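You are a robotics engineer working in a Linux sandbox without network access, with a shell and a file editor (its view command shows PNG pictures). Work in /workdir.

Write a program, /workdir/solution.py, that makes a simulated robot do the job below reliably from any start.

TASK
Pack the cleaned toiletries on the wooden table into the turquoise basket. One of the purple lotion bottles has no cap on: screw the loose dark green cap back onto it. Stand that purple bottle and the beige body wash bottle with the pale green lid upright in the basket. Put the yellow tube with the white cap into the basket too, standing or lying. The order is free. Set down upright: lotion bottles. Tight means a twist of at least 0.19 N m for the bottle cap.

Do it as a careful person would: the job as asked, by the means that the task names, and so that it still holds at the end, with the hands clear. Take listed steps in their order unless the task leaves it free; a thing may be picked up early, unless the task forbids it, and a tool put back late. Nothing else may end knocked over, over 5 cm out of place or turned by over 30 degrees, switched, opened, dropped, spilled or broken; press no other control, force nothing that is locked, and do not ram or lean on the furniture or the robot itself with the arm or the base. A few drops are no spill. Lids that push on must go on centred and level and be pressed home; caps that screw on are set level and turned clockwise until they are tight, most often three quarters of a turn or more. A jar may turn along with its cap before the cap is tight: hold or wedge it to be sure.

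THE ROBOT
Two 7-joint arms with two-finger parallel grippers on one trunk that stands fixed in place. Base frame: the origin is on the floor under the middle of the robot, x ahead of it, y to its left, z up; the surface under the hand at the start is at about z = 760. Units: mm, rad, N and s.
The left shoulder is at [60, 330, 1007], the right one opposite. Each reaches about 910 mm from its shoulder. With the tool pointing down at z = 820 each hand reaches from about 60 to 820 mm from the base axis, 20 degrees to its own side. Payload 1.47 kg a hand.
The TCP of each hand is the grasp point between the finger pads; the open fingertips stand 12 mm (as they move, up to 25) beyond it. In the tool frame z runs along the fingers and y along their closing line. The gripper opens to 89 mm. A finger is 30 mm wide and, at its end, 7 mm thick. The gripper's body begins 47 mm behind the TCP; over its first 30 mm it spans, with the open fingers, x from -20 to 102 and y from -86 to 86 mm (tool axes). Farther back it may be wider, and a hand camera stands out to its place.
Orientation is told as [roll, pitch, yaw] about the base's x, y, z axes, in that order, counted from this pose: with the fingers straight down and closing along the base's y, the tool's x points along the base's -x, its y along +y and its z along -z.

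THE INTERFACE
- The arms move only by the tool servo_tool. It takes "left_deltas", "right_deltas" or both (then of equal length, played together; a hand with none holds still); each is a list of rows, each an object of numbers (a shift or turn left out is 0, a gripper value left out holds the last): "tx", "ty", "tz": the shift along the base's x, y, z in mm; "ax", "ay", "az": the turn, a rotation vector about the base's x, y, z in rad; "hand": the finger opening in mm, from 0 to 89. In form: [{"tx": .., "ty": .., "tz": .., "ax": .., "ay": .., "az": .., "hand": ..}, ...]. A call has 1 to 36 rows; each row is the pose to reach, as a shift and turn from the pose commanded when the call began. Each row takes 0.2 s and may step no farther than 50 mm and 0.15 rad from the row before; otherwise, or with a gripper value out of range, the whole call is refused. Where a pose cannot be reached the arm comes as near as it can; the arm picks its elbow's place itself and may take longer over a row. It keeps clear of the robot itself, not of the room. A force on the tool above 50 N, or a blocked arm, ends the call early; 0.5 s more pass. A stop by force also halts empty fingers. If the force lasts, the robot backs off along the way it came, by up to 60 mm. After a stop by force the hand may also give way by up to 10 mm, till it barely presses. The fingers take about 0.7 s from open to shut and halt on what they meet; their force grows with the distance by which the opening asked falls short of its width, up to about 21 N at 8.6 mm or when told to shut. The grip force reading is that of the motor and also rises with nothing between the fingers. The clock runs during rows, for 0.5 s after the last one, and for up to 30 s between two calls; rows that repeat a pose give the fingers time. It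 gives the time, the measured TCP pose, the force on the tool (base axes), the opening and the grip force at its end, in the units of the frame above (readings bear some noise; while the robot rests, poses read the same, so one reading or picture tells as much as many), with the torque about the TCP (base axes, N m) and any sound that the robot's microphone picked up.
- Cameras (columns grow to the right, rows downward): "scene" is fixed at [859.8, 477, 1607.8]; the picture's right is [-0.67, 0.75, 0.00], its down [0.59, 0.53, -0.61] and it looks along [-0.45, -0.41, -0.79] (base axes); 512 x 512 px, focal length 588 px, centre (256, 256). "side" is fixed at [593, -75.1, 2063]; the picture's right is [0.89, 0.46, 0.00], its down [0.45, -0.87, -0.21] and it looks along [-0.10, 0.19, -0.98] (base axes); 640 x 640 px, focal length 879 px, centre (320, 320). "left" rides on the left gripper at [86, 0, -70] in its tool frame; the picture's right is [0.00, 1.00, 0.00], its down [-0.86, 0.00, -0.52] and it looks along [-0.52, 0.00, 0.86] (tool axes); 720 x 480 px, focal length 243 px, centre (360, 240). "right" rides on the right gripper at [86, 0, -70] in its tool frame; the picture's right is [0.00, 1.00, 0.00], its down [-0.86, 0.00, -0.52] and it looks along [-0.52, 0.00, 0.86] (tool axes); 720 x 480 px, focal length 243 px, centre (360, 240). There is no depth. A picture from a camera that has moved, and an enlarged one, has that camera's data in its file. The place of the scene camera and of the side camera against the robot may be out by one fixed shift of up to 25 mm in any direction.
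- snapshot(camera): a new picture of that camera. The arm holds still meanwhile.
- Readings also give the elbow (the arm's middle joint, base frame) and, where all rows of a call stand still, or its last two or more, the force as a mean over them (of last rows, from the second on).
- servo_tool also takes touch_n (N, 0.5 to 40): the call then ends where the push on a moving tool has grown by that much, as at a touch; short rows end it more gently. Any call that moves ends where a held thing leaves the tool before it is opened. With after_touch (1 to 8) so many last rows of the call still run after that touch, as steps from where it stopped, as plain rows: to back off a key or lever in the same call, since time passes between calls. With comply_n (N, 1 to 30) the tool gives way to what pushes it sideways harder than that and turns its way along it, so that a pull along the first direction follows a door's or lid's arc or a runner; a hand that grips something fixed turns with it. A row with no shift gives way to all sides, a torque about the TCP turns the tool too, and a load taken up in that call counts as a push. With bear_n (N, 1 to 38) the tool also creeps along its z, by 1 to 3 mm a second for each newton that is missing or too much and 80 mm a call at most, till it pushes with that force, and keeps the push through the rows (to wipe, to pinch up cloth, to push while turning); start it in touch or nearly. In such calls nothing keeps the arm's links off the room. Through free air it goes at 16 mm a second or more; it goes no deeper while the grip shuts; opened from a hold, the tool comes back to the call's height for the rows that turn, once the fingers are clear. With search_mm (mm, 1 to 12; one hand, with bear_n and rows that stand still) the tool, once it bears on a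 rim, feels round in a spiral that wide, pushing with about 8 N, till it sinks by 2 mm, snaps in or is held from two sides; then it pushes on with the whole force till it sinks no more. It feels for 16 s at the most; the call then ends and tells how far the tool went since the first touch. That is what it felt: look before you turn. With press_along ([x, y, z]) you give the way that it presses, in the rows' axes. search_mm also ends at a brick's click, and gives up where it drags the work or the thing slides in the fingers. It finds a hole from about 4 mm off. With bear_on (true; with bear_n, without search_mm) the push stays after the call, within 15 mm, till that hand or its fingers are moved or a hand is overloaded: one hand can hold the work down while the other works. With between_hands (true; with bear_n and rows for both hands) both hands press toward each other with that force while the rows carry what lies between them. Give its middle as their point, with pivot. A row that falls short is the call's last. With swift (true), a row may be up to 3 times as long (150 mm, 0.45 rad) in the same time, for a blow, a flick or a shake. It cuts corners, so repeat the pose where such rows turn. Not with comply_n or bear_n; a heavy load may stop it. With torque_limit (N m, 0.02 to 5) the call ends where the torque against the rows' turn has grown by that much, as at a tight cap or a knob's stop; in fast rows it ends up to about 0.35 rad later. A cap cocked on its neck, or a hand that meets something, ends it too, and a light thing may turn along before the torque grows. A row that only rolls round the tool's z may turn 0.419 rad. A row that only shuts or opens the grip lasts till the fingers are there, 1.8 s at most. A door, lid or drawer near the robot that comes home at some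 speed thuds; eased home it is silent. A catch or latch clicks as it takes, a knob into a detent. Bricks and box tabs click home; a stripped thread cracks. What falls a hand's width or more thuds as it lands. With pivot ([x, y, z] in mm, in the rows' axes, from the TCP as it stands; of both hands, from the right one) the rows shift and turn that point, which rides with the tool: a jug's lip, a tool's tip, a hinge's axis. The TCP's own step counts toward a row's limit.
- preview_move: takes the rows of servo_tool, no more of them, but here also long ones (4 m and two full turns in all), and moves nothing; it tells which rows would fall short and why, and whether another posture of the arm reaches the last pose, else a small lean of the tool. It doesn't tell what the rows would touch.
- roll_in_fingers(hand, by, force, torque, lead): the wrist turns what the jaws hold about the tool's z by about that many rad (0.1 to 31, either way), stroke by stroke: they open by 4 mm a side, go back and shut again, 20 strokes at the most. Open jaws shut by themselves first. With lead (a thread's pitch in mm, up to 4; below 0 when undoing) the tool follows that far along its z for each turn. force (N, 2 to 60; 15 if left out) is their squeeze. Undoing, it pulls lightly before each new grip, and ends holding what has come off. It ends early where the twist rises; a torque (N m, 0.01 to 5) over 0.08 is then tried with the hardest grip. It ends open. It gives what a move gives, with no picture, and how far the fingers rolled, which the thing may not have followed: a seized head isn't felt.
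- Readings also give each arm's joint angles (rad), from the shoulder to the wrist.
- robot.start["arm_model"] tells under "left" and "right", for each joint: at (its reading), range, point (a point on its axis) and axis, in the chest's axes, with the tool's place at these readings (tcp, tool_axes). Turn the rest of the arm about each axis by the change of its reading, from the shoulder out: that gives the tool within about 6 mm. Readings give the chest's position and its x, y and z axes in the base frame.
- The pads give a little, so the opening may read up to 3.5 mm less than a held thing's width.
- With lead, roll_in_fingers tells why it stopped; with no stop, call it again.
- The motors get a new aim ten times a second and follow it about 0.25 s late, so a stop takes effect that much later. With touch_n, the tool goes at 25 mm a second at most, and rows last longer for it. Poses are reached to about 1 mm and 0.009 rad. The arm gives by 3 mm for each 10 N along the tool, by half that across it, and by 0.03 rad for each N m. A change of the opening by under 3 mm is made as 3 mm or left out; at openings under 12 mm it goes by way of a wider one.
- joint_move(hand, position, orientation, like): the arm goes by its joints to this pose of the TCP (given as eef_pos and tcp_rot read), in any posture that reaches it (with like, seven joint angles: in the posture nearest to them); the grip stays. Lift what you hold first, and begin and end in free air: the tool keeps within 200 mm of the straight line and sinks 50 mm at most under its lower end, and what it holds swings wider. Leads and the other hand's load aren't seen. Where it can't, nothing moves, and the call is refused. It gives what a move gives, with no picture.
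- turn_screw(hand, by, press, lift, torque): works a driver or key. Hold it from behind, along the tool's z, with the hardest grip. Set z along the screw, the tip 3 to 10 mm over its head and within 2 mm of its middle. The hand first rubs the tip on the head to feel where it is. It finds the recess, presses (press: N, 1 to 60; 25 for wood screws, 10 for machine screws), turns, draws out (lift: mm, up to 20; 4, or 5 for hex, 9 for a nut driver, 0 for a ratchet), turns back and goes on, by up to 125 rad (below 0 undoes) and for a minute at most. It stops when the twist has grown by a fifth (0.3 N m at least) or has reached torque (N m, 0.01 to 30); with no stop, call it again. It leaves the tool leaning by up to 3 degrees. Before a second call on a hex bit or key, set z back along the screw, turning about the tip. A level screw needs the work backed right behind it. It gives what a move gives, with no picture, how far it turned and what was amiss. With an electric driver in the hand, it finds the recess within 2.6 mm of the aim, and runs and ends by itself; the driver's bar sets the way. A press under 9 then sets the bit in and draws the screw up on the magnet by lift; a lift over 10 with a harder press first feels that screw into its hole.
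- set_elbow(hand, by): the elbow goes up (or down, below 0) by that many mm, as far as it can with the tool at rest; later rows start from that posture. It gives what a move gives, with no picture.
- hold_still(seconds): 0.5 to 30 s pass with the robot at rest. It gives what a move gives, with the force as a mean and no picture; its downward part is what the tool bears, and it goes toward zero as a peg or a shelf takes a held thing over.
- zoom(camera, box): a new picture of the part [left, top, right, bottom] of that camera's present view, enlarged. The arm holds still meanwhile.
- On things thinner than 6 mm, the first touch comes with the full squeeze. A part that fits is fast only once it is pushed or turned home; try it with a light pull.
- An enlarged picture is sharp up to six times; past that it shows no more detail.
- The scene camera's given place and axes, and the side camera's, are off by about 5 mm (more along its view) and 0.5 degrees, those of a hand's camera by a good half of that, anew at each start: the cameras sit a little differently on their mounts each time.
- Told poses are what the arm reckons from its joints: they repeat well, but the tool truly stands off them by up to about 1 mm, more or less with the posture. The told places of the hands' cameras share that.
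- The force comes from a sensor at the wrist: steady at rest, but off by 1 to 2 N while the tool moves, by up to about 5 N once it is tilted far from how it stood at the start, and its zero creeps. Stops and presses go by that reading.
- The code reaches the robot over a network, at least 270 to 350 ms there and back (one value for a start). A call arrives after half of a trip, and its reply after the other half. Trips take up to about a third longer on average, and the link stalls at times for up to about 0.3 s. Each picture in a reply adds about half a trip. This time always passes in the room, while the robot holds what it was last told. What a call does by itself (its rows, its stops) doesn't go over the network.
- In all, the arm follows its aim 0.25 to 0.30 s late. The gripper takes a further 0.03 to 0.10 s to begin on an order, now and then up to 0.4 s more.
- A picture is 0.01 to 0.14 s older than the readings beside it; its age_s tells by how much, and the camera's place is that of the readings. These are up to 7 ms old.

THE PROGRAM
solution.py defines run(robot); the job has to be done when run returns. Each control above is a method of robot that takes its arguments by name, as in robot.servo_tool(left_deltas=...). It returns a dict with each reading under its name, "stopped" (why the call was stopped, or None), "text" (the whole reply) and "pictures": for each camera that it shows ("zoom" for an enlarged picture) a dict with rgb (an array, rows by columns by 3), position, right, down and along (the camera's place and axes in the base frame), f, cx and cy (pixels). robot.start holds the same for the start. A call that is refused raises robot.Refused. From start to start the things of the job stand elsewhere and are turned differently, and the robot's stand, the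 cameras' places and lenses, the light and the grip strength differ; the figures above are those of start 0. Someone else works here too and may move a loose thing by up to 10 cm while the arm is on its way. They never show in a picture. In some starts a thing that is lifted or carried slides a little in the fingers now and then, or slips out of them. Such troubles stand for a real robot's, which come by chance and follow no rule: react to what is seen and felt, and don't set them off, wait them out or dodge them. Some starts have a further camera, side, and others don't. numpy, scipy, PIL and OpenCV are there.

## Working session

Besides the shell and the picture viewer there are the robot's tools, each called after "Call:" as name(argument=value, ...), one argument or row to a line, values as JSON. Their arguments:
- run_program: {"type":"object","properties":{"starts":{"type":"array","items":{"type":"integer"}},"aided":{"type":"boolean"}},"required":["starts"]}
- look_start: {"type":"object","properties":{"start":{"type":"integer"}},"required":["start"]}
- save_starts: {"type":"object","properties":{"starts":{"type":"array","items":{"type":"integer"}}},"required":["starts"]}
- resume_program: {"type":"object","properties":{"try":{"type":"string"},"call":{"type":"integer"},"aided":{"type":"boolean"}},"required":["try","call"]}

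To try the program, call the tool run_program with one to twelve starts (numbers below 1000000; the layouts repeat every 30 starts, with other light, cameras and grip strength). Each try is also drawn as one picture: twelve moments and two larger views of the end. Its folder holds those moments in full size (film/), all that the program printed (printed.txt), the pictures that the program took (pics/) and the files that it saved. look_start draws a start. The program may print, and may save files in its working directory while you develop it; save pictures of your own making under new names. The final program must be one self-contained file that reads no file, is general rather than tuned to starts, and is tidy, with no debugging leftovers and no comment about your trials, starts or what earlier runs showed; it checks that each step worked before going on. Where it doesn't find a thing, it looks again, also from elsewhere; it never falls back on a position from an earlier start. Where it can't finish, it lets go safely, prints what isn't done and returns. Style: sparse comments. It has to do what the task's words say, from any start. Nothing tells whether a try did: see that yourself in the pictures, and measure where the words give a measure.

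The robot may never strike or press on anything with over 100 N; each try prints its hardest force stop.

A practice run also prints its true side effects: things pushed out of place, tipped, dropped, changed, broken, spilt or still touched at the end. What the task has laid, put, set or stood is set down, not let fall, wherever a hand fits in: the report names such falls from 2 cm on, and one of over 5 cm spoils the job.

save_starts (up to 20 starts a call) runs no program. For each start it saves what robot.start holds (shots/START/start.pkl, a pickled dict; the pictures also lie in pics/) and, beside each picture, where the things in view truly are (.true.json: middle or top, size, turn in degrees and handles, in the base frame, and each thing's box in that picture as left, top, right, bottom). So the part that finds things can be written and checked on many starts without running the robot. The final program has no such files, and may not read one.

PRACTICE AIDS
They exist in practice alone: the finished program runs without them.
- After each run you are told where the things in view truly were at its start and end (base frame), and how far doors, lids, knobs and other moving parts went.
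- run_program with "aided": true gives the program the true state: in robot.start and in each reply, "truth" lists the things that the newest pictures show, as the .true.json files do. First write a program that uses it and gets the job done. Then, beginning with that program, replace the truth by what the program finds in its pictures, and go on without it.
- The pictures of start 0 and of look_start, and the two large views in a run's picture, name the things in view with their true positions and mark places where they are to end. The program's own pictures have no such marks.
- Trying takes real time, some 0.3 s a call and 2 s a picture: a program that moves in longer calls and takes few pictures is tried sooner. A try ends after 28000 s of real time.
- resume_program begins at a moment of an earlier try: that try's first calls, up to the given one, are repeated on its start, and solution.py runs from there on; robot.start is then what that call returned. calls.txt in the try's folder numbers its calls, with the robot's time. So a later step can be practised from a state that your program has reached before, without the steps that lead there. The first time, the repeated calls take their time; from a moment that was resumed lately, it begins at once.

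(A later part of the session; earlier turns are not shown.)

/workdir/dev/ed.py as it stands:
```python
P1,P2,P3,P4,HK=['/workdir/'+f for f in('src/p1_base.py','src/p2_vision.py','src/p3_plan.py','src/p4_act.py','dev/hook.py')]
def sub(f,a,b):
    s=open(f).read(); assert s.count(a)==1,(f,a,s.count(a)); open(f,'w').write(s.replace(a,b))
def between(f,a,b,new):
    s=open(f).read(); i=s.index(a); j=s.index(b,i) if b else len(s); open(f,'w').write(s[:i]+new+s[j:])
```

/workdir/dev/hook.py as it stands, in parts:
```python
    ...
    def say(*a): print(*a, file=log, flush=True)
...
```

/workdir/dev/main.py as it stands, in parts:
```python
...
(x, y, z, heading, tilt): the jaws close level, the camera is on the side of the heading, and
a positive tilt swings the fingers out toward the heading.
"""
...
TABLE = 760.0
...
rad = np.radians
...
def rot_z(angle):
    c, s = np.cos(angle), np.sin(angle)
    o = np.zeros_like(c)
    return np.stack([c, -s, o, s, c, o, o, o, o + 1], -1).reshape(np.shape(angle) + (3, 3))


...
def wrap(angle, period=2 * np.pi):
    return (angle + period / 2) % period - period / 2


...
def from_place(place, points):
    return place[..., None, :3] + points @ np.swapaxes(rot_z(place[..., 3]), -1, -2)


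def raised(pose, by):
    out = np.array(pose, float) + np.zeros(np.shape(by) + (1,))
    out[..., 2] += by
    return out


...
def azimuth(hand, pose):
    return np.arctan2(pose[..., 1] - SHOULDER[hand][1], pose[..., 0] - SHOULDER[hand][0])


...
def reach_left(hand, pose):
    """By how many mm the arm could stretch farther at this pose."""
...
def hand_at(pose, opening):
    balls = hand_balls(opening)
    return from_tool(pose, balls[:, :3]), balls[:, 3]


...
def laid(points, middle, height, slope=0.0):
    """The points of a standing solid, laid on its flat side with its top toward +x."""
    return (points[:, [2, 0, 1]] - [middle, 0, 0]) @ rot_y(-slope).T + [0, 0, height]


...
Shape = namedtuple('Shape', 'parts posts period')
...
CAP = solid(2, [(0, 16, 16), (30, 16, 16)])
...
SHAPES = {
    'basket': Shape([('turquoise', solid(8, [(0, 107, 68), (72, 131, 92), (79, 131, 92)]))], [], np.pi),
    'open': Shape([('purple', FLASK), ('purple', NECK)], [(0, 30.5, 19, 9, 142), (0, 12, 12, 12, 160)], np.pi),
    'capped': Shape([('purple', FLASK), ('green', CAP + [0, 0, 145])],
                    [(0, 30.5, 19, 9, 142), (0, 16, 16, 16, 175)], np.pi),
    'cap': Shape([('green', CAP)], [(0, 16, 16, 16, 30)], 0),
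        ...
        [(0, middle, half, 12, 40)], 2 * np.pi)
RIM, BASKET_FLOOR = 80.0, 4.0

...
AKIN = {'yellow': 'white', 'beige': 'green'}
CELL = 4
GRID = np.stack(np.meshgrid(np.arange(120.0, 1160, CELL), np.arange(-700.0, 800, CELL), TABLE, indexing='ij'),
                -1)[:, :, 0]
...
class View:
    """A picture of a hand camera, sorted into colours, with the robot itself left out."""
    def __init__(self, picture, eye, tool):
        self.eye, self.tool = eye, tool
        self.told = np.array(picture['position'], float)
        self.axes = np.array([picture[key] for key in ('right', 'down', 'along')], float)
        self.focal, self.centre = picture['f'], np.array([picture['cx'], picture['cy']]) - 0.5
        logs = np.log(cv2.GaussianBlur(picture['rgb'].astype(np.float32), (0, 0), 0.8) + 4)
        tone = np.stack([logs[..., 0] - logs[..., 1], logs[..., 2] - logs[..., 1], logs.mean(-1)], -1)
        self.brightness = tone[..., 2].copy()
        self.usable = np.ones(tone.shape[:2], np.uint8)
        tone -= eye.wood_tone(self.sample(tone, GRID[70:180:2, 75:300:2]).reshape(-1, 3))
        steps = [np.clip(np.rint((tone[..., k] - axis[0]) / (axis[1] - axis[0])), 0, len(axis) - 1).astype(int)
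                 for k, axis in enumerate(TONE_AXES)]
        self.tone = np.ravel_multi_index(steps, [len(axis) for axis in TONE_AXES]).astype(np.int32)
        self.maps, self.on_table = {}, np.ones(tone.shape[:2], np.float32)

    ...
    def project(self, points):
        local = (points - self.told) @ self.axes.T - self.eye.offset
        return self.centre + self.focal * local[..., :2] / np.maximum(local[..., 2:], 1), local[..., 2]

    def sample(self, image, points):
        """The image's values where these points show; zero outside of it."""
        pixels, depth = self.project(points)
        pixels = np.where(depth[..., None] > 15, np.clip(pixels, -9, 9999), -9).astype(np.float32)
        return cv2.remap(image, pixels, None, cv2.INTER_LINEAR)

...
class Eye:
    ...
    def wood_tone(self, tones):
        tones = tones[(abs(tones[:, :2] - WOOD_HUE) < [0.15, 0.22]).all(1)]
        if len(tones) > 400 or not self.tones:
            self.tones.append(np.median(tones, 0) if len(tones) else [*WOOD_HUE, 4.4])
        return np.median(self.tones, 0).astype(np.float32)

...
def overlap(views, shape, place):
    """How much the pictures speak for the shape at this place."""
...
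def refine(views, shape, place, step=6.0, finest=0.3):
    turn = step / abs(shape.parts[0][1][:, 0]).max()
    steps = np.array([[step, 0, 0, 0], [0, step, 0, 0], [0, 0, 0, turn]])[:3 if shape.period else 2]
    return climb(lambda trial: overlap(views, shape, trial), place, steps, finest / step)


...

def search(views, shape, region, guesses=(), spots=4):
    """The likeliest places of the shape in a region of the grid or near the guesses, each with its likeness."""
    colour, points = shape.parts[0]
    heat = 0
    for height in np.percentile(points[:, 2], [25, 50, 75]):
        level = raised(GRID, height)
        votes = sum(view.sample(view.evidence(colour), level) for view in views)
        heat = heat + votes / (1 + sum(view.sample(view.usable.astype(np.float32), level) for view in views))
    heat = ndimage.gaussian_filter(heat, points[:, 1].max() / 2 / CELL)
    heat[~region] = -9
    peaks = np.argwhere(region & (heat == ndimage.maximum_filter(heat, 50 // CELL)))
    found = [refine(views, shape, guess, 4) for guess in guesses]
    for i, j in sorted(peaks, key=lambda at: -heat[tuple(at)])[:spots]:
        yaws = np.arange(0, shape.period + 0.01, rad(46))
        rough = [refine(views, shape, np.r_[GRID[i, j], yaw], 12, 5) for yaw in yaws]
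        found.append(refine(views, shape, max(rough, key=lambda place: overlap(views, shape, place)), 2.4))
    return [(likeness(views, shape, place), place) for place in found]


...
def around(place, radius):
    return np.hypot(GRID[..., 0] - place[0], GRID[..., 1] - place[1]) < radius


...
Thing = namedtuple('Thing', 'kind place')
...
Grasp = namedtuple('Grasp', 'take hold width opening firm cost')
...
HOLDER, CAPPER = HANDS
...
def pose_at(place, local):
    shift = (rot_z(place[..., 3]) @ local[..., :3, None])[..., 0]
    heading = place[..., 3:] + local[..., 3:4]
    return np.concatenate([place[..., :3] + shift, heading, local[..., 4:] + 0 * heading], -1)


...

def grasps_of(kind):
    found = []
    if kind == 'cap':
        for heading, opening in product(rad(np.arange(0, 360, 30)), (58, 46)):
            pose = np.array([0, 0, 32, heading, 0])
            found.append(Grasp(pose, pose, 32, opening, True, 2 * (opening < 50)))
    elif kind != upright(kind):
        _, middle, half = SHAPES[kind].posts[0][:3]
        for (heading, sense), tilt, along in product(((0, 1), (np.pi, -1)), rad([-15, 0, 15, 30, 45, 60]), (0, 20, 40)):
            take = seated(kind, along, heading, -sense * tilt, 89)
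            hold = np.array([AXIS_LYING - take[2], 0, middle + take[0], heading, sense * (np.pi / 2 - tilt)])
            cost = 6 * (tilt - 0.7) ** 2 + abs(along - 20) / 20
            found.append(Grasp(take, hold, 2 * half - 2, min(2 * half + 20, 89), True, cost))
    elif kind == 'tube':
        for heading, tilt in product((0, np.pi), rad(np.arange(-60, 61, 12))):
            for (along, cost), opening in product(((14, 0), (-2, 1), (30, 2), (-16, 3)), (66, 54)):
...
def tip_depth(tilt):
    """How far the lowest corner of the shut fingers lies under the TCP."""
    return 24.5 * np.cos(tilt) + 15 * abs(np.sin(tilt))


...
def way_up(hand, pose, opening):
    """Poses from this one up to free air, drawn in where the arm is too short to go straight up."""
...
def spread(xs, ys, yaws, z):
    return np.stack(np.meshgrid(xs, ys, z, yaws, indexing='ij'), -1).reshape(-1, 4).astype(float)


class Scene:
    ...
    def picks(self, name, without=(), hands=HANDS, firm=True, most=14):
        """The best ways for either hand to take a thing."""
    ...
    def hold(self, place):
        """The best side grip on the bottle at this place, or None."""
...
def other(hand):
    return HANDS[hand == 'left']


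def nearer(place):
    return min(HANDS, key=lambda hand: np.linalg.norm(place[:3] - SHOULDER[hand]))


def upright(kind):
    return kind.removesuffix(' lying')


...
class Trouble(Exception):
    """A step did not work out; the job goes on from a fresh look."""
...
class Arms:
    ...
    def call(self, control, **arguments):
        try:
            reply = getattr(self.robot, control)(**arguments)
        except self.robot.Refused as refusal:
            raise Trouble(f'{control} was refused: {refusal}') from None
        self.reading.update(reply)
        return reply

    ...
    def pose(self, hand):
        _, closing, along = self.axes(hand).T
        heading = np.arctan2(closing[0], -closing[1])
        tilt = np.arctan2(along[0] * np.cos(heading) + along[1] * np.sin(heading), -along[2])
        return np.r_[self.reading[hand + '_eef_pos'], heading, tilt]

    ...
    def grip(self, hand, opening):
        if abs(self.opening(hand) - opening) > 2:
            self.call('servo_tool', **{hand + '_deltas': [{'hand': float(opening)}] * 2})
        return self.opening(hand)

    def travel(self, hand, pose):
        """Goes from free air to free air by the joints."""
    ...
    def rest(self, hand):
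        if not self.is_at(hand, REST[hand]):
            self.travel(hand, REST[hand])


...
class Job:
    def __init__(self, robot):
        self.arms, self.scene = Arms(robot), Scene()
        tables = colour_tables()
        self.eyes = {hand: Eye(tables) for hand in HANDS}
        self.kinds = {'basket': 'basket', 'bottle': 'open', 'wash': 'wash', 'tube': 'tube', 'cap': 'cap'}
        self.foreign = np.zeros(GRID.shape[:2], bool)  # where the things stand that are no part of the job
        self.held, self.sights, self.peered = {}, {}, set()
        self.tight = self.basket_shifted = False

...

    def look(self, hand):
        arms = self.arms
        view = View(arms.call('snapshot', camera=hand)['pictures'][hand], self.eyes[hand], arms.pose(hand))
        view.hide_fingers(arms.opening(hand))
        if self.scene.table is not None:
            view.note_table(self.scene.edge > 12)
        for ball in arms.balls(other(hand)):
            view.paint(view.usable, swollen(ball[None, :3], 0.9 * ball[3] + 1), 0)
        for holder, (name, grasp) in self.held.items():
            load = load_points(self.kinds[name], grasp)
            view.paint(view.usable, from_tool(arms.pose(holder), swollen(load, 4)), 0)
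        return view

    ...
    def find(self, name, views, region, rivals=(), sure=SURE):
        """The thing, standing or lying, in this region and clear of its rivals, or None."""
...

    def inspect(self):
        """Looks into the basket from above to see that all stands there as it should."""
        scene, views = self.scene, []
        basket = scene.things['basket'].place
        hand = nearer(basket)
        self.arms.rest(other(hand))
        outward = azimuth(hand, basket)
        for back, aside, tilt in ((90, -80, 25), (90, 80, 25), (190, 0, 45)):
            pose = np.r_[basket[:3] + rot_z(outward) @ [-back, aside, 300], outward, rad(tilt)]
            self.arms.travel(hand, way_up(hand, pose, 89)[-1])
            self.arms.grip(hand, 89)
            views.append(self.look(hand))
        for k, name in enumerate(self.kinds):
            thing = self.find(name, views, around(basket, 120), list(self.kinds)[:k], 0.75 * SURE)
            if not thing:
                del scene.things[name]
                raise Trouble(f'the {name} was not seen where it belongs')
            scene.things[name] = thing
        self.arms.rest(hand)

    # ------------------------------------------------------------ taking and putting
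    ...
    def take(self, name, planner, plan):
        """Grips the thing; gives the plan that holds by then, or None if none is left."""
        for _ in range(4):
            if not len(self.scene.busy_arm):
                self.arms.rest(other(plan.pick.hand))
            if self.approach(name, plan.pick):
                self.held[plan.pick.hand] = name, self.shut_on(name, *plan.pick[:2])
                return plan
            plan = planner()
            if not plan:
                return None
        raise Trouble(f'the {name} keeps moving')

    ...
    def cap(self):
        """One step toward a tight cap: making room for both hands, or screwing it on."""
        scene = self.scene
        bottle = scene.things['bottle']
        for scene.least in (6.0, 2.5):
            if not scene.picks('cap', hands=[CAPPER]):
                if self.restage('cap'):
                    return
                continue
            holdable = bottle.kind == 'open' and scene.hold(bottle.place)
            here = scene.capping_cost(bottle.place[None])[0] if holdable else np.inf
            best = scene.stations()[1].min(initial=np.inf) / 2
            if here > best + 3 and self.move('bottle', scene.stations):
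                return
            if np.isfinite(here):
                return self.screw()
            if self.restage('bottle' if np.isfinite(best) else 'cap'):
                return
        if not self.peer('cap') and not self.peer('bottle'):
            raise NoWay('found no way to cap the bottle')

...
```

```bash
cd /workdir && sed -n 290,560p src/p3_plan.py
```

```text
        """The best ways for either hand to take a thing."""
        thing, found = self.things[name], []
        for hand in hands:
            options = []
            for grasp in [grasp for grasp in self.grasps_of(thing.kind) if grasp.firm == firm]:
                pose = pose_at(thing.place, grasp.take)
                cost = self.hand_cost(hand, pose[None], (grasp.opening, grasp.width), (name, *without))[0]
                if np.isfinite(cost):
                    options.append(Pick(hand, grasp, pose, None, cost + grasp.cost))
            kept, count = set(), 0
            for pick in sorted(options, key=lambda pick: pick.cost):
                key = tuple(pick.grasp.take.round(1))
                column = None if key in kept else self.column(hand, pick.pose, pick.grasp.opening, (name, *without))
                if column is not None:
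                    found.append(pick._replace(column=column))
                    kept.add(key)
                    count += 1
                    if count == most:
                        break
        return found

    def put_cost(self, name, hand, grasp, places, without=()):
        return self.hand_cost(hand, pose_at(places, grasp.hold), (grasp.width + RELEASE,), (name, *without))

    def transfer(self, name, picks, places, costs, without=(), tries=60):
        """The best pick and place, with the way between them, or None."""
        if not len(picks) or not len(places):
            return None
        kind, without = upright(self.things[name].kind), (name, *without)
        total = np.array([pick.cost + costs + self.put_cost(name, pick.hand, pick.grasp, places, without)
                          + 0.4 * abs(twist(pick.hand, pose_at(places, pick.grasp.hold)) - twist(pick.hand, pick.pose))
                          for pick in picks])
        for _ in range(tries):
            i, j = np.unravel_index(total.argmin(), total.shape)
            if not np.isfinite(total[i, j]):
                break
            pick, end = picks[i], pose_at(places[j], picks[i].grasp.hold)
            path = self.carry(pick.hand, pick.pose, end, kind, pick.grasp, without)
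            retreat = None if path is None else self.column(pick.hand, end, pick.grasp.width + RELEASE, without)
            if retreat is not None:
                return Plan(pick, places[j], path, retreat, total[i, j])
            near = np.hypot(*(places - places[j])[:, :2].T) < 25
            total[i, near & (abs(wrap(places[:, 3] - places[j, 3])) < 0.6)] = np.inf
            total[i] += 0.4
        return None

    def pulls(self, name, without):
        """Ways to draw a lying thing along by one end: pick, shift of the hand, places passed."""
        place = self.things[name].place
        for pick in self.picks(name, without, firm=False, most=6):
            for turn, length in product(rad([-30, 0, 30]), (40, 80, 130)):
                way = rot_z(place[3] + turn)[:, 0] * length * np.sign(pick.grasp.take[0])
                yield pick, way, place + np.outer([1 / 3, 2 / 3, 1], np.r_[way, 0])

    def pushes(self, name, without):
        """Ways to push a lying thing with the shut fingertips: pick, shift of the hand, places passed."""
        kind, place = self.things[name]
        toes = from_place(place, spread(np.arange(-110, 111, 5), np.arange(-60, 61, 5), 0, 8)[:, :3])
        toes = toes[abs(thing_gap(kind, place, toes) - TOE - 8) < 2.5]
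        headings, tilts = np.array(list(product(rad(np.arange(0, 360, 15)), rad([0, 25, 40, 50, 60])))).T
        ahead = np.interp(tilts, rad([25, 60]), [7, 12])
        turned = np.c_[-ahead * np.cos(headings), -ahead * np.sin(headings), tip_depth(tilts) - 4.5, headings, tilts]
        ways = np.array([rot_z(turn)[:, 0] * length
                         for turn in rad(np.arange(0, 360, 22.5)) for length in (32, 46, 65, 90)])
        for hand, toe in product(HANDS, toes):
            poses = turned + np.r_[toe, 0, 0]
            centres, radii = hand_at(poses, 0)
            costs = self.hand_cost(hand, poses, (0,), (name, *without), 1.7) / 2
            costs[(thing_gap(kind, place, centres) - radii).min(1) < 4] = np.inf
            if np.isfinite(costs.min()):
                pose = poses[costs.argmin()]
                pick = Pick(hand, Grasp(*[local_pose(place, pose)] * 2, 0, 0, False, 0), pose, None, 12 + costs.min())
                foot = toe - np.outer(np.arange(0, 21, 4), rot_z(pose[3])[:, 0])
                outward = np.r_[(toe - SHOULDER[hand])[:2], 0]
                safe = ways[(ways @ outward < 0) | (np.linalg.norm(outward) < 760)]
                for way, passed in zip(safe, pushed(kind, place, foot, safe)):
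                    if shift_between(Thing(kind, place), Thing(kind, passed[-1])) > 0.45 * np.linalg.norm(way):
                        yield pick, way, passed

    def slide(self, name, without=()):
        """The best way to pull or push a lying thing to where it is easier to take, or None."""
        kind, place = self.things[name]
        options = [*self.pulls(name, without), *self.pushes(name, without)] if points_of(kind)[:, 2].max() < 50 else []
        if not options:
            return None
        without, (picks, ways, passed) = (name, *without), zip(*options)
        paths = np.array([pick.pose + np.outer([1 / 3, 2 / 3, 1], np.r_[way, 0, 0]) for pick, way in zip(picks, ways)])
        passed, hull = np.array(passed), hull_of(kind)[::2]
        ends, gaps = passed[:, -1], in_batches(lambda batch: self.gap(from_place(batch, hull), 0, without), passed)
        span = np.min([np.hypot(*(ends[:, :3] - SHOULDER[hand])[:, :2].T) for hand in HANDS], 0)
        costs = np.array([pick.cost / 4 for pick in picks]) + abs(span - 620) / 25 - np.minimum(gaps[:, -1], 40) / 6
        costs[gaps.min(1) < min(self.gap(from_place(place, hull), 0, without) + 2 * self.least - 15, 4)] = np.inf
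        costs[(self.edge[cells(ends)] < 70) & ~self.over_basket(place)] = np.inf
        clear = []
        for k in np.argsort(costs)[:np.isfinite(costs).sum()]:
            if (len(clear) < 120
                    and np.isfinite(self.hand_cost(picks[k].hand, paths[k], (picks[k].grasp.opening,), without)).all()):
                clear.append(k)
        ease = np.min([grasp.cost + self.hand_cost(hand, pose_at(ends[clear], grasp.take), (grasp.opening,), without)
                       for hand in HANDS for grasp in self.grasps_of(kind)], 0)
        for cost, k in sorted(zip(costs[clear] + ease, clear))[:np.isfinite(ease).sum()]:
            plan = self.slide_plan(picks[k], paths[k], ends[k], cost, without)
            if plan:
                return plan
        return None

    def slide_plan(self, pick, path, place, cost, without):
        hand, grasp, pose = pick[:3]
        column = self.column(hand, pose, grasp.opening, without if grasp.width else without[1:])
        retreat = self.column(hand, path[-1], grasp.opening, without)
        if column is None or retreat is None:
            return None
        return Plan(pick._replace(column=column), place, path, retreat, cost)

    def basket_shifts(self, name):
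        """Plans to draw the basket a little away from a thing, with the shut fingers on its inner wall."""
        basket, hull = self.things['basket'].place, hull_of('basket')
        spots = from_place(basket, np.array([(90 * x, 52 * y, 52.0)
                                             for x, y in product((-1, 0, 1), repeat=2) if x or y]))
        headings, tilts = np.array(list(product(rad(np.arange(0, 360, 30)), rad([0, 20])))).T
        for spot in sorted(spots, key=lambda spot: -np.linalg.norm(spot - self.things[name].place[:3]))[:5]:
            way = np.r_[(spot - basket[:3])[:2], 0, 0] / np.hypot(*(spot - basket[:3])[:2])
            poses = np.c_[np.tile(spot + [0, 0, 24], (len(tilts), 1)), headings, tilts]
            costs = [self.hand_cost(hand, poses, (0,), ()) for hand in HANDS]
            side, k = np.unravel_index(np.argmin(costs), np.shape(costs))
            room = self.gap(from_place(basket + 45 * way, hull), 0, ('basket', *self.contents()))
            if np.isfinite(costs[side][k]) and room > 5:
                grasp = Grasp(*[local_pose(basket, poses[k])] * 2, 0, 0, False, 0)
                pick, path = Pick(HANDS[side], grasp, poses[k], None, 0.0), poses[k] + np.outer([24, 48], np.r_[way, 0])
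                plan = self.slide_plan(pick, path, basket + 34 * way, 0.0, ('basket',))
                if plan:
                    yield plan

    def changed(self, name, place):
        """A copy of the scene with this thing at another place."""
        scene = copy(self)
        scene.things = dict(self.things)
        scene.update(name, self.things[name]._replace(place=place))
        return scene

    def update(self, name, new):
        """Notes a thing's new place; what is in the basket goes along with it."""
        if name == 'basket' and name in self.things:
            old = self.things[name].place
            turn = wrap(new.place[3] - old[3], np.pi)
            for inner, (kind, place) in self.contents().items():
                position = new.place[:3] + rot_z(turn) @ (place - old)[:3]
                self.things[inner] = Thing(kind, np.r_[position, place[3] + turn])
        self.things[name] = new

    def contents(self):
        return {name: thing for name, thing in self.things.items()
                if name != 'basket' and self.over_basket(thing.place)}

    def floor_places(self, kind, step, turn, without):
        """Places on the basket's floor, and how clear each is of the walls and of what is packed."""
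        basket = self.things['basket'].place
        local = spread(np.arange(-84, 85, step), np.arange(-48, 49, step),
                       np.arange(0, SHAPES[kind].period - 0.01, rad(turn)), BASKET_FLOOR)
        places = np.c_[from_place(basket, local[:, :3]), local[:, 3] + basket[3]]
        hull = hull_of(kind)
        gaps = in_batches(lambda batch: self.gap(from_place(batch, hull), 0, without), places)
        return places[gaps >= self.least - 1], gaps[gaps >= self.least - 1]

    def basket_places(self, name, later):
        """Places in the basket that leave room for so many more bottles, and their costs."""
        kind = upright(self.things[name].kind)
        places, gaps = self.floor_places(kind, 6, 15, (name,))
        costs = penalty(gaps, self.least - 1, 18)
        if later and len(places):
            slots, slot_gaps = self.floor_places('wash', 12, 30, (name,))
            reachable = np.max([reach_left(hand, raised(pose_at(slots, grasp.hold), 100)) for hand in HANDS
                                for grasp in self.grasps_of('wash')[::2] if abs(grasp.hold[4]) < 0.6], 0)
            slots, slot_gaps = slots[reachable > 10], slot_gaps[reachable > 10]
            outlines = from_place(slots, hull_of('wash')[24:36]) * [1, 1, 0] + [0, 0, TABLE]
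            beside, apart = (in_batches(lambda batch: thing_gap(k, batch[:, None], outlines).min(-1), at)
                             for k, at in ((kind, places), ('wash', slots)))
            room = np.zeros(len(places))
            for margin in range(2, 21, 2):
                free = ((beside >= margin) & (slot_gaps >= margin)).astype(np.float32)
                if later > 1:
                    free = free * (free @ (apart >= margin + 8).astype(np.float32))
                room[free.any(1)] = margin
            costs = costs + 1.5 * penalty(room, self.least - 1, 20)
        return places[np.isfinite(costs)], costs[np.isfinite(costs)]

    def table_places(self, name, without=()):
        """Open places on the table, and their costs."""
        thing = self.things[name]
        kind = upright(thing.kind)
        places = spread(np.arange(330, 860, 30), np.arange(-330, 331, 30),
                        thing.place[3] + np.arange(0, SHAPES[kind].period - 0.01, rad(22.5)), TABLE)
        outlines = from_place(places, hull_of(kind)[::3])
        costs = (penalty(self.gap(outlines, 0, (name, *without)), 14, 50) / 2
                 + np.where(self.over_basket(places), np.inf, 0)
                 + penalty(self.edge[cells(outlines)].min(1), 30, 70)
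                 + 0.012 * np.hypot(*(places - thing.place)[:, :2].T))
        return places[np.isfinite(costs)], costs[np.isfinite(costs)]

    def packing_cost(self, name, places, later, without=()):
        """How hard it is to pack the thing from each of these places."""
        targets, target_costs = self.basket_places(name, later)
        options = [((target_costs + self.put_cost(name, hand, grasp, targets, without)).min(initial=np.inf)
                    + grasp.cost, hand, grasp)
                   for hand in HANDS for grasp in self.grasps_of(upright(self.things[name].kind))
                   if grasp.firm and grasp.opening > grasp.width + 20]
        best = np.full(len(places), np.inf)
        for cost, hand, grasp in sorted(options, key=lambda option: option[0])[:10]:
            poses = pose_at(places, grasp.take)
            lifted = penalty(reach_left(hand, raised(poses, 60)), 3, 30)
            best = np.minimum(best, cost + lifted + self.hand_cost(hand, poses, (grasp.opening,), (name, *without)))
        return best

    def holding(self, places, without=()):
        """The side grips that steady a bottle and leave the cap free for the other hand: their poses and costs."""
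        found, without = [], ('bottle', *without)
        for heading in (0, np.pi):
            poses = pose_at(places, np.array([8 * np.cos(heading), 0, HOLD_HEIGHT, heading, rad(-70)]))
            aside = abs(wrap(twist(HOLDER, poses) - np.pi))
            cost = (self.hand_cost(HOLDER, poses, (HOLD_OPENING,), without, np.pi)
                    + np.where(aside > 0.9, np.inf, 2 * aside ** 2))
            axis = poses[:, None, :3] - np.arange(0, 421, 60)[:, None] * tool_axes(poses)[:, None, :, 2] * [1, 1, 0.7]
            cost += penalty(self.gap(axis[:, 3:], 85, without), 0, 25)
            cost += penalty(np.hypot(*(poses[:, :3] - SHOULDER[HOLDER])[:, :2].T), 520, 620)
            if 'cap' in self.things and 'cap' not in without:
                cost += penalty(np.hypot(*(axis - self.things['cap'].place[:3])[..., :2].T).min(0), 125, 180)
            found.append((poses, cost))
        return found

    def hold(self, place):
        """The best side grip on the bottle at this place, or None."""
        for poses, (cost,) in sorted(self.holding(place[None]), key=lambda option: option[1][0]):
            column = self.column(HOLDER, poses[0], HOLD_OPENING, ('bottle',)) if np.isfinite(cost) else None
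            if column is not None:
                local = local_pose(place, poses[0])
                return Pick(HOLDER, Grasp(local, local, 38, HOLD_OPENING, True, 0), poses[0], column, cost)
        return None

    def stations(self, without=()):
        """Places on the table for capping the bottle, and their costs."""
        places, costs = self.table_places('bottle', without)
        costs = costs + 2 * self.capping_cost(places, without)
        best = [k for k in np.argsort(costs)[:40] if np.isfinite(costs[k]) and (without or self.hold(places[k]))]
        return places[best], costs[best]

    def capping_cost(self, places, without=()):
        """How hard it is to hold the bottle at these places and to screw its cap on."""
        above = pose_at(places, np.array([0, 0, 250, 0, 0]))
        sweep = self.gap(above[:, None, :3], 100, ('bottle', 'cap', *without))
        holding = np.min([cost for _, cost in self.holding(places, without)], 0)
        return (holding + penalty(reach_left(CAPPER, above), 12, 70) + penalty(sweep, 0, 20)
                + penalty(places[:, 1], -230, -100))


def other(hand):
    return HANDS[hand == 'left']


def nearer(place):
    return min(HANDS, key=lambda hand: np.linalg.norm(place[:3] - SHOULDER[hand]))


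def upright(kind):
    return kind.removesuffix(' lying')
```

```bash
cd /workdir && grep -l "slipped\|slid in" runs/*/printed.txt | while read f; do echo $f $(grep -h "slipped\|slid in" $f | sed 's/Looking again: the //; s/ the fingers//' | tr '\n' ';'); done; cat dev/hook.py | head -120; cat build.sh
```

```text
runs/009_start8/printed.txt bottle slipped out of;
runs/012_start14/printed.txt tube slipped out of;tube slipped out of;
runs/012_start15/printed.txt tube slipped out of;wash slid in;wash slipped out of;
runs/012_start21/printed.txt wash slid in;
runs/016_start15/printed.txt tube slipped out of;
runs/020_start730/printed.txt tube slipped out of;
runs/031_start1580/printed.txt tube slipped out of;
runs/031_start2064/printed.txt tube slipped out of;cap slipped out of;
runs/032_start3293/printed.txt tube slipped out of;
runs/033_start4083/printed.txt tube slipped out of;tube slipped out of;tube slipped out of;
runs/033_start4114/printed.txt wash slid in;cap slipped out of;cap slipped out of;
# ---- development hook
import pickle as _pk, time as _tm, traceback as _tb
_run = run
ONLY = ()
FAKE = 0
def run(robot):
    log = open('log.txt', 'w'); shots = []; T = {}; inhand = {}; st = dict(t=0, n=0)
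    SHORT = {'slim lotion bottle': 'bottle', 'body wash bottle': 'wash', 'sun lotion tube': 'tube', 'plastic basket': 'basket', 'bottle cap': 'cap'}
    def say(*a): print(*a, file=log, flush=True)
    def note(r):
        for t in r.get('truth', []):
            n = SHORT.get(t['name'])
            if not n or 'centre' not in t: continue
            if n == 'cap' and t['centre'][2] > 880 and t['centre'][0] > T.get('farx', 9e9) - 30 : continue
            v = (*t['centre'], t['yaw'], t['tilt'])
            if n == 'cap' and 'cap' not in T and t['centre'][2] > 800: continue
            if n == 'cap' and 'cap' not in T: T['farx'] = t['centre'][0] + 440
            if n not in T or max(abs(a - b) for a, b in zip(v, T[n])) > 1.5: say('      T', n, *('%.0f' % x for x in v))
            T[n] = v
    note(robot.start)
    _call = Arms.call
    def call(self, control, **a):
        try: r = _call(self, control, **a)
        except Trouble as e: say('REFUSED', control, e); raise
        st['n'] += 1; st['t'] = r.get('time_s', st['t'])
        h = a.get('hand') or a.get('camera') or ('left' if 'left_deltas' in a else 'right')
        if control == 'snapshot':
            p = dict(r['pictures'][h]); p['rgb'] = cv2.imencode('.png', p['rgb'])[1]
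            shots.append((st['n'], h, p, {k: v for k, v in self.reading.items() if k not in ('pictures', 'truth', 'arm_model', 'left', 'right', 'scene', 'side')}, dict(T), dict(job.scene.things), dict(job.held), {k: e.offset for k, e in job.eyes.items()}))
        elif control == 'preview_move':
            st['n'] -= 1
            if 'fall short' in r['text']: say('   EVENT preview', r['text'][:200])
        else:
            p = self.pose(h); extra = [l for l in r['text'].split('\n') if not l.startswith(('left_', 'right_', 'chest', 'time_s', 'stopped')) and 'joints allow' not in l]
            say(st['n'], '%.0fs' % st['t'], control[:5], h[0], {k: v for k, v in a.items() if k in ('touch_n', 'bear_n', 'by')} or '', '(%.1f %.1f %.1f %.0f %.0f)' % (*p[:3], *np.degrees(p[3:])), 'o%.1f' % self.opening(h), 'q', np.round(r[h + '_joint angles'], 2).tolist(), 'F', r[h + '_ft_force'], 'M', r[h + '_wrist_torque'], ('TOUCH' if 'changed by as much' in (r['stopped'] or '') else (r['stopped'] or '')[:200]), extra or '')
        before = dict(T); note(r)
        held = dict(job.held) if job else {}
        for n in T:
            if n != 'farx' and n in before and n not in [x[0] for x in held.values()] and not (n == 'cap' and job.tight) and np.hypot(T[n][0] - before[n][0], T[n][1] - before[n][1]) > 12: say('   EVENT', n, 'moved by %.0f %.0f' % (T[n][0] - before[n][0], T[n][1] - before[n][1]))
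        seen = {SHORT.get(t['name']) for t in r.get('truth', [])}
        for hh, (n, g) in held.items():
            if n not in T or n not in seen: continue
            loc = np.r_[(np.array(T[n][:3]) - self.pose(hh)[:3]) @ tool_axes(self.pose(hh)), T[n][4]]
            ref = inhand.setdefault((hh, n, id(g.take)), [loc, loc])
            if abs(loc - ref[1])[:3].max() > 2.5 or abs(loc - ref[1])[3] > 3: say('   SLIDE', n, np.round(loc - ref[0], 1)); ref[1] = loc
        if not held: inhand.clear()
        if control == 'snapshot': shots[-1][4].update(T)
        return r
    Arms.call = call
    def wrap_(cls, name, show):
        f = getattr(cls, name)
        def g(self, *a, **k):
            t = _tm.process_time(); r = f(self, *a, **k); s = show(self, a, r)
            if s: say('  >', name, s, '[%.1fs]' % (_tm.process_time() - t))
            return r
        setattr(cls, name, g)
    def th(n, t):
        e = ''
        if n in T: e = ' e(%.1f %.1f %.0f)' % (t.place[0] - T[n][0], t.place[1] - T[n][1], np.degrees(wrap(t.place[3] - rad(T[n][3] - 90 * (n == 'tube')), np.pi)) * (n != 'cap'))
        return '%s(%.0f %.0f %.0f)%s' % (t.kind, *t.place[:2], np.degrees(wrap(t.place[3])), e)
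    def pl(s, a, p):
        if p is None: return a[0] + ' none (%d picks %d places)' % (len(a[1]), len(a[2]))
        g = p.pick.grasp
        return '%s %s%s c%.0f/%.0f x%.0f z%.0f h%.0f t%.0f o%.0f ->(%.0f,%.0f,%.0f) lift%.0f' % (a[0], p.pick.hand[0], '' if g.firm else ' pull' if g.width else ' push', p.pick.cost, p.cost, g.take[0], g.take[2], np.degrees(g.take[3]), np.degrees(g.take[4]), g.opening, *p.place[:2], np.degrees(wrap(p.place[3])), p.path[:, 2].max() - p.pick.pose[2])
    wrap_(Job, 'survey', lambda s, a, r: ' '.join(th(n, t) for n, t in s.scene.things.items()) + ' off %s' % [np.round(e.offset, 1).tolist() for e in s.eyes.values()])
    wrap_(Job, 'observe', lambda s, a, r: '#%d %s ' % (st['n'], 'MOVED' if r else '') + ' '.join(th(n, t) for n, t in s.scene.things.items() if n in a or r))
    wrap_(Job, 'inspect', lambda s, a, r: ' '.join(th(n, t) for n, t in s.scene.things.items()))
    plans = []
    wrap_(Scene, 'transfer', lambda s, a, p: (plans.append((st['n'], a[0], p and (p.pick.hand, p.pick.pose, p.pick.column, p.path, p.place, tuple(p.pick.grasp)))), pl(s, a, p))[1])
    wrap_(Job, 'slide', lambda s, a, r: a[1] and 'done ' + pl(s, (a[0], [], []), a[1]))
    if ONLY:
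        _left = Job.left_to_do
        Job.left_to_do = lambda s: [n for n in _left(s) if n in ONLY]
        Job.inspect = lambda s: None
    if FAKE:
        _survey = Job.survey; rng = np.random.default_rng(int(abs(robot.start['pictures']['left']['rgb'].astype(int).sum())))
        def survey(s):
            _survey(s)
            if st.get('faked'): return
            st['faked'] = 1
            for n in rng.choice(list(s.scene.things), FAKE, replace=False):
                t = s.scene.things[n]
                for _ in range(200):
                    a = rng.uniform(0, 6.3); p = t.place + np.r_[rot_z(a)[:, 0] * rng.uniform(30, 100), rng.uniform(-.4, .4)]
                    if s.scene.is_free(n, p) and (n == 'basket' or not s.scene.over_basket(p)) and p[0] < 880: break
                else: continue
                s.scene.things[n] = t._replace(place=p); s.sights[n] = []
                say('   EVENT fake', n, np.round(p - t.place, 1))
        Job.survey = survey
    _init = Job.__init__
    def init(self, r):
        nonlocal job; job = self; _init(self, r)
    job = None; Job.__init__ = init
    _ti = Trouble.__init__
    Trouble.__init__ = lambda s, m: (say('!!! TROUBLE', m), _ti(s, m))[1]
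    try: _run(robot)
    except Exception:
        say(_tb.format_exc()); print('CRASH', _tb.format_exc()[-400:])
    _pk.dump(plans, open('plans.pkl', 'wb'))
    say('END', st, 'cpu %.0f' % _tm.process_time())
    _pk.dump([(s[:5], {n: tuple(t) for n, t in s[5].items()}, {h: (n, tuple(g)) for h, (n, g) in s[6].items()}, s[7]) for s in shots], open('shots.pkl', 'wb'))
    if job and job.scene.heights is not None: np.savez_compressed('room.npz', heights=job.scene.heights, table=job.scene.table)
#!/bin/sh
cd /workdir; python - "$@" <<'P'
import glob,sys
s='\n\n'.join(open(f).read() for f in sorted(glob.glob('src/p*.py')))
open('dev/main.py','w').write(s)
if len(sys.argv)>1: open('solution.py','w').write(s+('' if sys.argv[1]=='final' else '\n\n'+open('dev/hook.py').read()))
P
if [ -n "$2" ]; then sed -i "s/^ONLY = ()/ONLY = '$2'.split(',')/" solution.py; fi
```

```bash
cd /workdir && cp -r src dev/src_C && cd dev && python - <<'E'
from ed import *
sub(P1,'''RIM, BASKET_FLOOR''','''SHAPES['cap lying'] = Shape([('green', laid(CAP, 15, 16))], [(0, 15, 16, 1, 32)], 2 * np.pi)
SHAPES['cap upturned'] = SHAPES['cap']
RIM, BASKET_FLOOR''')
sub(P2,'''def search(views''','''def darkness(views, place, middle, normal):
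    """How dark an end of the cap is against the table, in the views that face it; None if there is none."""
    middle, normal = from_place(place, np.array([middle]))[0], rot_z(place[3]) @ normal
    across = np.linalg.svd([normal])[2][1:]
    patch = middle + (np.indices((5, 5)).T - 2) @ across * 3
    seen = [-np.median(view.sample(view.brightness, patch)) for view in views
            if (view.told - middle) @ normal > 0.2 * np.linalg.norm(view.told - middle)
            and view.sample(view.usable, patch).all()]
    return np.median(seen) if seen else None


def cap_stance(views, place):
    """Whether the cap stands, is upturned or lies, and where: told by its outline and by its dark hollow."""
    fits = [(kind, refine(views, SHAPES[kind], np.r_[place[:3], yaw], 4))
            for kind, yaws in (('cap', [0]), ('cap lying', rad([0, 45, 90, 135]))) for yaw in yaws]
    kind, place = max(fits, key=lambda fit: overlap(views, SHAPES[fit[0]], fit[1]))
    if kind == 'cap':
        return 'cap upturned' if (darkness(views, place, (0, 0, 30), (0, 0, 1)) or 0) > HOLLOW else kind, place
    ahead, behind = (darkness(views, place, (15 * way, 0, 16), (way, 0, 0)) or HOLLOW for way in (1, -1))
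    return kind, place + [0, 0, 0, np.pi * (ahead > behind)]


def search(views''')
sub(P2,'''CELL = 4
''','''HOLLOW = 1.7
CELL = 4
''')
sub(P2,'''        self.brightness = tone[..., 2].copy()
        self.usable = np.ones(tone.shape[:2], np.uint8)
        tone -= eye.wood_tone(self.sample(tone, GRID[70:180:2, 75:300:2]).reshape(-1, 3))
''','''        tone -= eye.wood_tone(self.sample(tone, GRID[70:180:2, 75:300:2]).reshape(-1, 3))
        self.brightness = tone[..., 2].copy()
        self.usable = np.ones(tone.shape[:2], np.uint8)
''')
sub(P3,'''def grasps_of(kind):
    found = []
''','''def quarter_turns():
    """Pairs of tool poses for one grip on the cap: as it lies, and as it stands on the end that was toward -x."""
    for heading, sense, slant in ((0, 1, rad(35)), (np.pi, -1, rad(55))):
        lying, standing = tip_depth(slant) + 3.5, tip_depth(np.pi / 2 - slant) + 3.5
        yield (np.array([standing - 15, 0, lying, heading, -sense * slant]),
               np.array([16 - lying, 0, standing, heading, sense * (np.pi / 2 - slant)]))


def grasps_of(kind):
    found = []
''')
sub(P3,'''    elif kind != upright(kind):
''','''    elif kind == 'cap lying':
        found = [Grasp(lying, standing, 32, 58, True, 0) for lying, standing in quarter_turns()]
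    elif kind == 'cap upturned':
        found = [Grasp(pose_at(turn, standing), lying, 32, 58, True, 0) for lying, standing in quarter_turns()
                 for turn in spread(0, 0, rad(np.arange(0, 360, 30)), 0)]
    elif kind != upright(kind):
''')
sub(P3,'''        places = spread(np.arange(330, 860, 30), np.arange(-330, 331, 30),
                        thing.place[3] + np.arange(0, SHAPES[kind].period - 0.01, rad(22.5)), TABLE)
''','''        yaws = thing.place[3] + np.arange(0, (SHAPES[kind].period or 2 * np.pi) - 0.01, rad(22.5))
        places = spread(np.arange(330, 860, 30), np.arange(-330, 331, 30), yaws, TABLE)
''')
sub(P3,"return kind.removesuffix(' lying')","return kind.split()[0]")
sub(P4,'''    def look(self, hand):
        arms = self.arms
        view = View(arms.call('snapshot', camera=hand)['pictures'][hand], self.eyes[hand], arms.pose(hand))
''','''    def look(self, hand, spot=None):
        """A picture of this hand's camera, enlarged round the spot if one is given."""
        arms = self.arms
        view = View(arms.call('snapshot', camera=hand)['pictures'][hand], self.eyes[hand], arms.pose(hand))
        if spot is not None:
            middle = np.clip(view.project(spot)[0], 60, np.subtract(view.usable.shape[::-1], 60))
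            box = [int(edge) for edge in (*(middle - 60), *(middle + 60))]
            view = View(arms.call('zoom', camera=hand, box=box)['pictures']['zoom'], view.eye, view.tool)
''')
between(P4,"    def inspect(self):","        for k, name in enumerate(self.kinds):",'''    def look_round(self, place, stands, spot=None):
        """Views of a place from the free air above it, each from so far back and aside, with such a tilt."""
        hand, views = nearer(place), []
        self.arms.rest(other(hand))
        outward = azimuth(hand, place)
        for back, aside, tilt in stands:
            poses = np.array([[*(place[:3] + rot_z(outward) @ [-back - more, aside, 300]), outward, rad(tilt)]
                              for more in range(0, 400, 20)])
            self.arms.travel(hand, way_up(hand, poses[np.argmax(reach_left(hand, poses) > 10)], 89)[-1])
            self.arms.grip(hand, 89)
            views.append(self.look(hand, spot))
        return views

    def examine_cap(self):
        """Looks closely at which way up the cap is."""
        place = self.scene.things['cap'].place
        views = self.look_round(place, ((60, -200, 20), (60, 200, 20), (220, 0, 40)), raised(place[:3], 15))
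        found = self.find('cap', views, around(place, 50))
        if not found:
            raise Trouble('the cap is not where it was')
        cap = self.scene.things['cap'] = Thing(*cap_stance(views, found.place))
        self.sights['cap'] = views if cap.kind == 'cap lying' else []

    def inspect(self):
        """Looks into the basket from above to see that all stands there as it should."""
        scene = self.scene
        basket = scene.things['basket'].place
        views = self.look_round(basket, ((90, -80, 25), (90, 80, 25), (190, 0, 45)))
''')
sub(P4,'''            scene.things[name] = thing
        self.arms.rest(hand)
''','''            scene.things[name] = thing
        self.arms.rest(nearer(basket))
''')
sub(P4,'''        """One step toward a tight cap: making room for both hands, or screwing it on."""
        scene = self.scene
        bottle = scene.things['bottle']
        for scene.least in (6.0, 2.5):
            if not scene.picks('cap', hands=[CAPPER]):
''','''        """One step toward a tight cap: turning it right way up, making room for both hands, or screwing it on."""
        scene = self.scene
        if 'cap' in self.handled or scene.things['cap'].kind != 'cap':
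            self.examine_cap()
        bottle = scene.things['bottle']
        for scene.least in (6.0, 2.5):
            if scene.things['cap'].kind != 'cap' or not scene.picks('cap', hands=[CAPPER]):
''')
sub(P4,'''        """Grips the thing; gives the plan that holds by then, or None if none is left."""
''','''        """Grips the thing; gives the plan that holds by then, or None if none is left."""
        self.handled.add(name)
''')
sub(P4,"self.held, self.sights, self.peered = {}, {}, set()","self.held, self.sights, self.peered, self.handled = {}, {}, set(), set()")
sub(HK,"        elif control == 'preview_move':","        elif control == 'zoom': pass\n        elif control == 'preview_move':")
sub(HK,"    plans = []\n",'''    plans = []
    _stance = cap_stance
    def stance(views, place):
        k, p = _stance(views, place)
        sc = [max(overlap(views, SHAPES[kk], refine(views, SHAPES[kk], np.r_[place[:3], y], 4)) for y in ys) for kk, ys in (('cap', [0]), ('cap lying', rad([0, 45, 90, 135])))]
        say('  > stance', k, p[:2].round(1), np.degrees(wrap(p[3])).round(), 'lying/standing %.3f' % (sc[1] / sc[0]), 'dark', [darkness(views, p, m, n) for m, n in ([((0, 0, 30), (0, 0, 1))] if k != 'cap lying' else [((15 * w, 0, 16), (w, 0, 0)) for w in (1, -1)])], 'T', T.get('cap'))
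        return k, p
    globals()['cap_stance'] = stance
    if DOUBT:
        _cap = Job.cap
        Job.cap = lambda s: (s.handled.add('cap'), _cap(s))[1]
''')
sub(HK,"FAKE = 0\n","FAKE = 0\nDOUBT = 1\n")
E
cd .. && ./build.sh dev; awk 'length>120' src/*.py; cd dev && python - <<'E'
from main import *
for k in ('cap lying','cap upturned'):
    for g in grasps_of(k)[:2]+grasps_of(k)[-1:]:
        lows=[]
        for p in (g.take,g.hold):
            c,r=hand_at(p,44); low=c[:,2]-r; lows.append((low[r<8].min().round(1),low[r>=8].min().round(1)))
        print(k,g.take[:3].round(1),np.degrees(g.take[3:]).round(),g.hold[:3].round(1),np.degrees(g.hold[3:]).round(),lows)
E
sed -n '143,153p' /workdir/runs/033_start4114/calls.txt
```

```text
cap lying [14.8  0.  32.2] [  0. -35.] [-16.2   0.   29.8] [ 0. 55.] [(np.float64(4.9), np.float64(24.1)), (np.float64(4.5), np.float64(32.3))]
cap lying [17.2  0.  29.8] [180.  55.] [-13.8   0.   32.2] [180. -35.] [(np.float64(4.5), np.float64(32.3)), (np.float64(4.9), np.float64(24.1))]
cap lying [17.2  0.  29.8] [180.  55.] [-13.8   0.   32.2] [180. -35.] [(np.float64(4.5), np.float64(32.3)), (np.float64(4.9), np.float64(24.1))]
cap upturned [-16.2   0.   29.8] [ 0. 55.] [14.8  0.  32.2] [  0. -35.] [(np.float64(4.5), np.float64(32.3)), (np.float64(4.9), np.float64(24.1))]
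cap upturned [-14.   -8.1  29.8] [30. 55.] [14.8  0.  32.2] [  0. -35.] [(np.float64(4.5), np.float64(32.3)), (np.float64(4.9), np.float64(24.1))]
cap upturned [-12.    6.9  32.2] [510. -35.] [17.2  0.  29.8] [180.  55.] [(np.float64(4.9), np.float64(24.1)), (np.float64(4.5), np.float64(32.3))]
143 281.9 s servo_tool
144 284.7 s servo_tool
145 287.6 s joint_move
146 289.1 s servo_tool
147 292.4 s servo_tool
148 296.3 s joint_move
149 298.0 s servo_tool
150 299.6 s servo_tool
151 303.1 s joint_move
152 303.4 s snapshot
153 307.5 s joint_move
```

Call:
resume_program(
  try="033_start4114",
  call=150,
  aided=true,
)

```text
start 4114: the program ran to its end; ended at 616 s after 156 calls; force stops 0; side effects: none; picture: runs/034_start4114/film.png
truly, at the start (base frame, mm): slim lotion bottle middle [762.0, 5.0, 840.0], turned 57.0 degrees; basket top [799.0, 235.0, 764.0], turned 178.0 degrees; body wash bottle middle [486.0, -11.0, 821.0], turned 153.0 degrees; sun lotion tube middle [697.0, -154.0, 774.0], turned 51.0 degrees; plastic basket middle [799.0, 235.0, 800.0], turned 178.0 degrees; body wash bottle lid middle [486.0, -11.0, 889.0], turned to -0.0 degrees (shut 0.0, open 150.0); bottle cap middle [540.0, -200.0, 775.0], turned -90.0 degrees; wipes pack flap middle [577.0, -453.0, 797.0], turned to -0.0 degrees (shut 0.0, open 176.0); wet wipe middle [578.0, -458.0, 783.0], its own corners [[658.0, -392.0, 783.0], [480.0, -422.0, 783.0], [487.0, -459.0, 784.0], [664.0, -429.0, 784.0]], 66% lying open; wipes pack middle [577.0, -454.0, 778.0], turned -170.0 degrees; tube cap middle [745.0, -193.0, 780.0], turned 51.0 degrees
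truly, at the end (base frame, mm): slim lotion bottle middle [861.0, 263.0, 843.0], turned 160.0 degrees; basket top [799.0, 235.0, 764.0], turned 178.0 degrees; body wash bottle middle [737.0, 206.0, 824.0], turned 152.0 degrees; sun lotion tube middle [807.0, 228.0, 777.0], turned 59.0 degrees; plastic basket middle [799.0, 235.0, 800.0], turned 178.0 degrees; wipes pack flap middle [577.0, -453.0, 797.0], turned to -0.0 degrees (shut 0.0, open 176.0); wet wipe middle [578.0, -458.0, 783.0], its own corners [[658.0, -392.0, 783.0], [480.0, -422.0, 783.0], [487.0, -459.0, 784.0], [664.0, -429.0, 784.0]], 66% lying open; wipes pack middle [577.0, -454.0, 778.0], turned -170.0 degrees
truly, parts that move: body wash bottle lid turns from 0 (shut) to 150 (open) degrees: -0 at the start, -0 to -0 on the way, -0 at the end; wipes pack flap turns from 0 (shut) to 176 (open) degrees: -0 at the start, -0 to -0 on the way, -0 at the end; shampoo bottle lid turns from 0 (shut) to 150 (open) degrees: -0 at the start, -0 to -0 on the way, -0 at the end; soap pump slides from 0 (shut) to 13 (open) mm: -0 at the start, -0 to -0 on the way, -0 at the end
All is packed, and the cap is tight.
```

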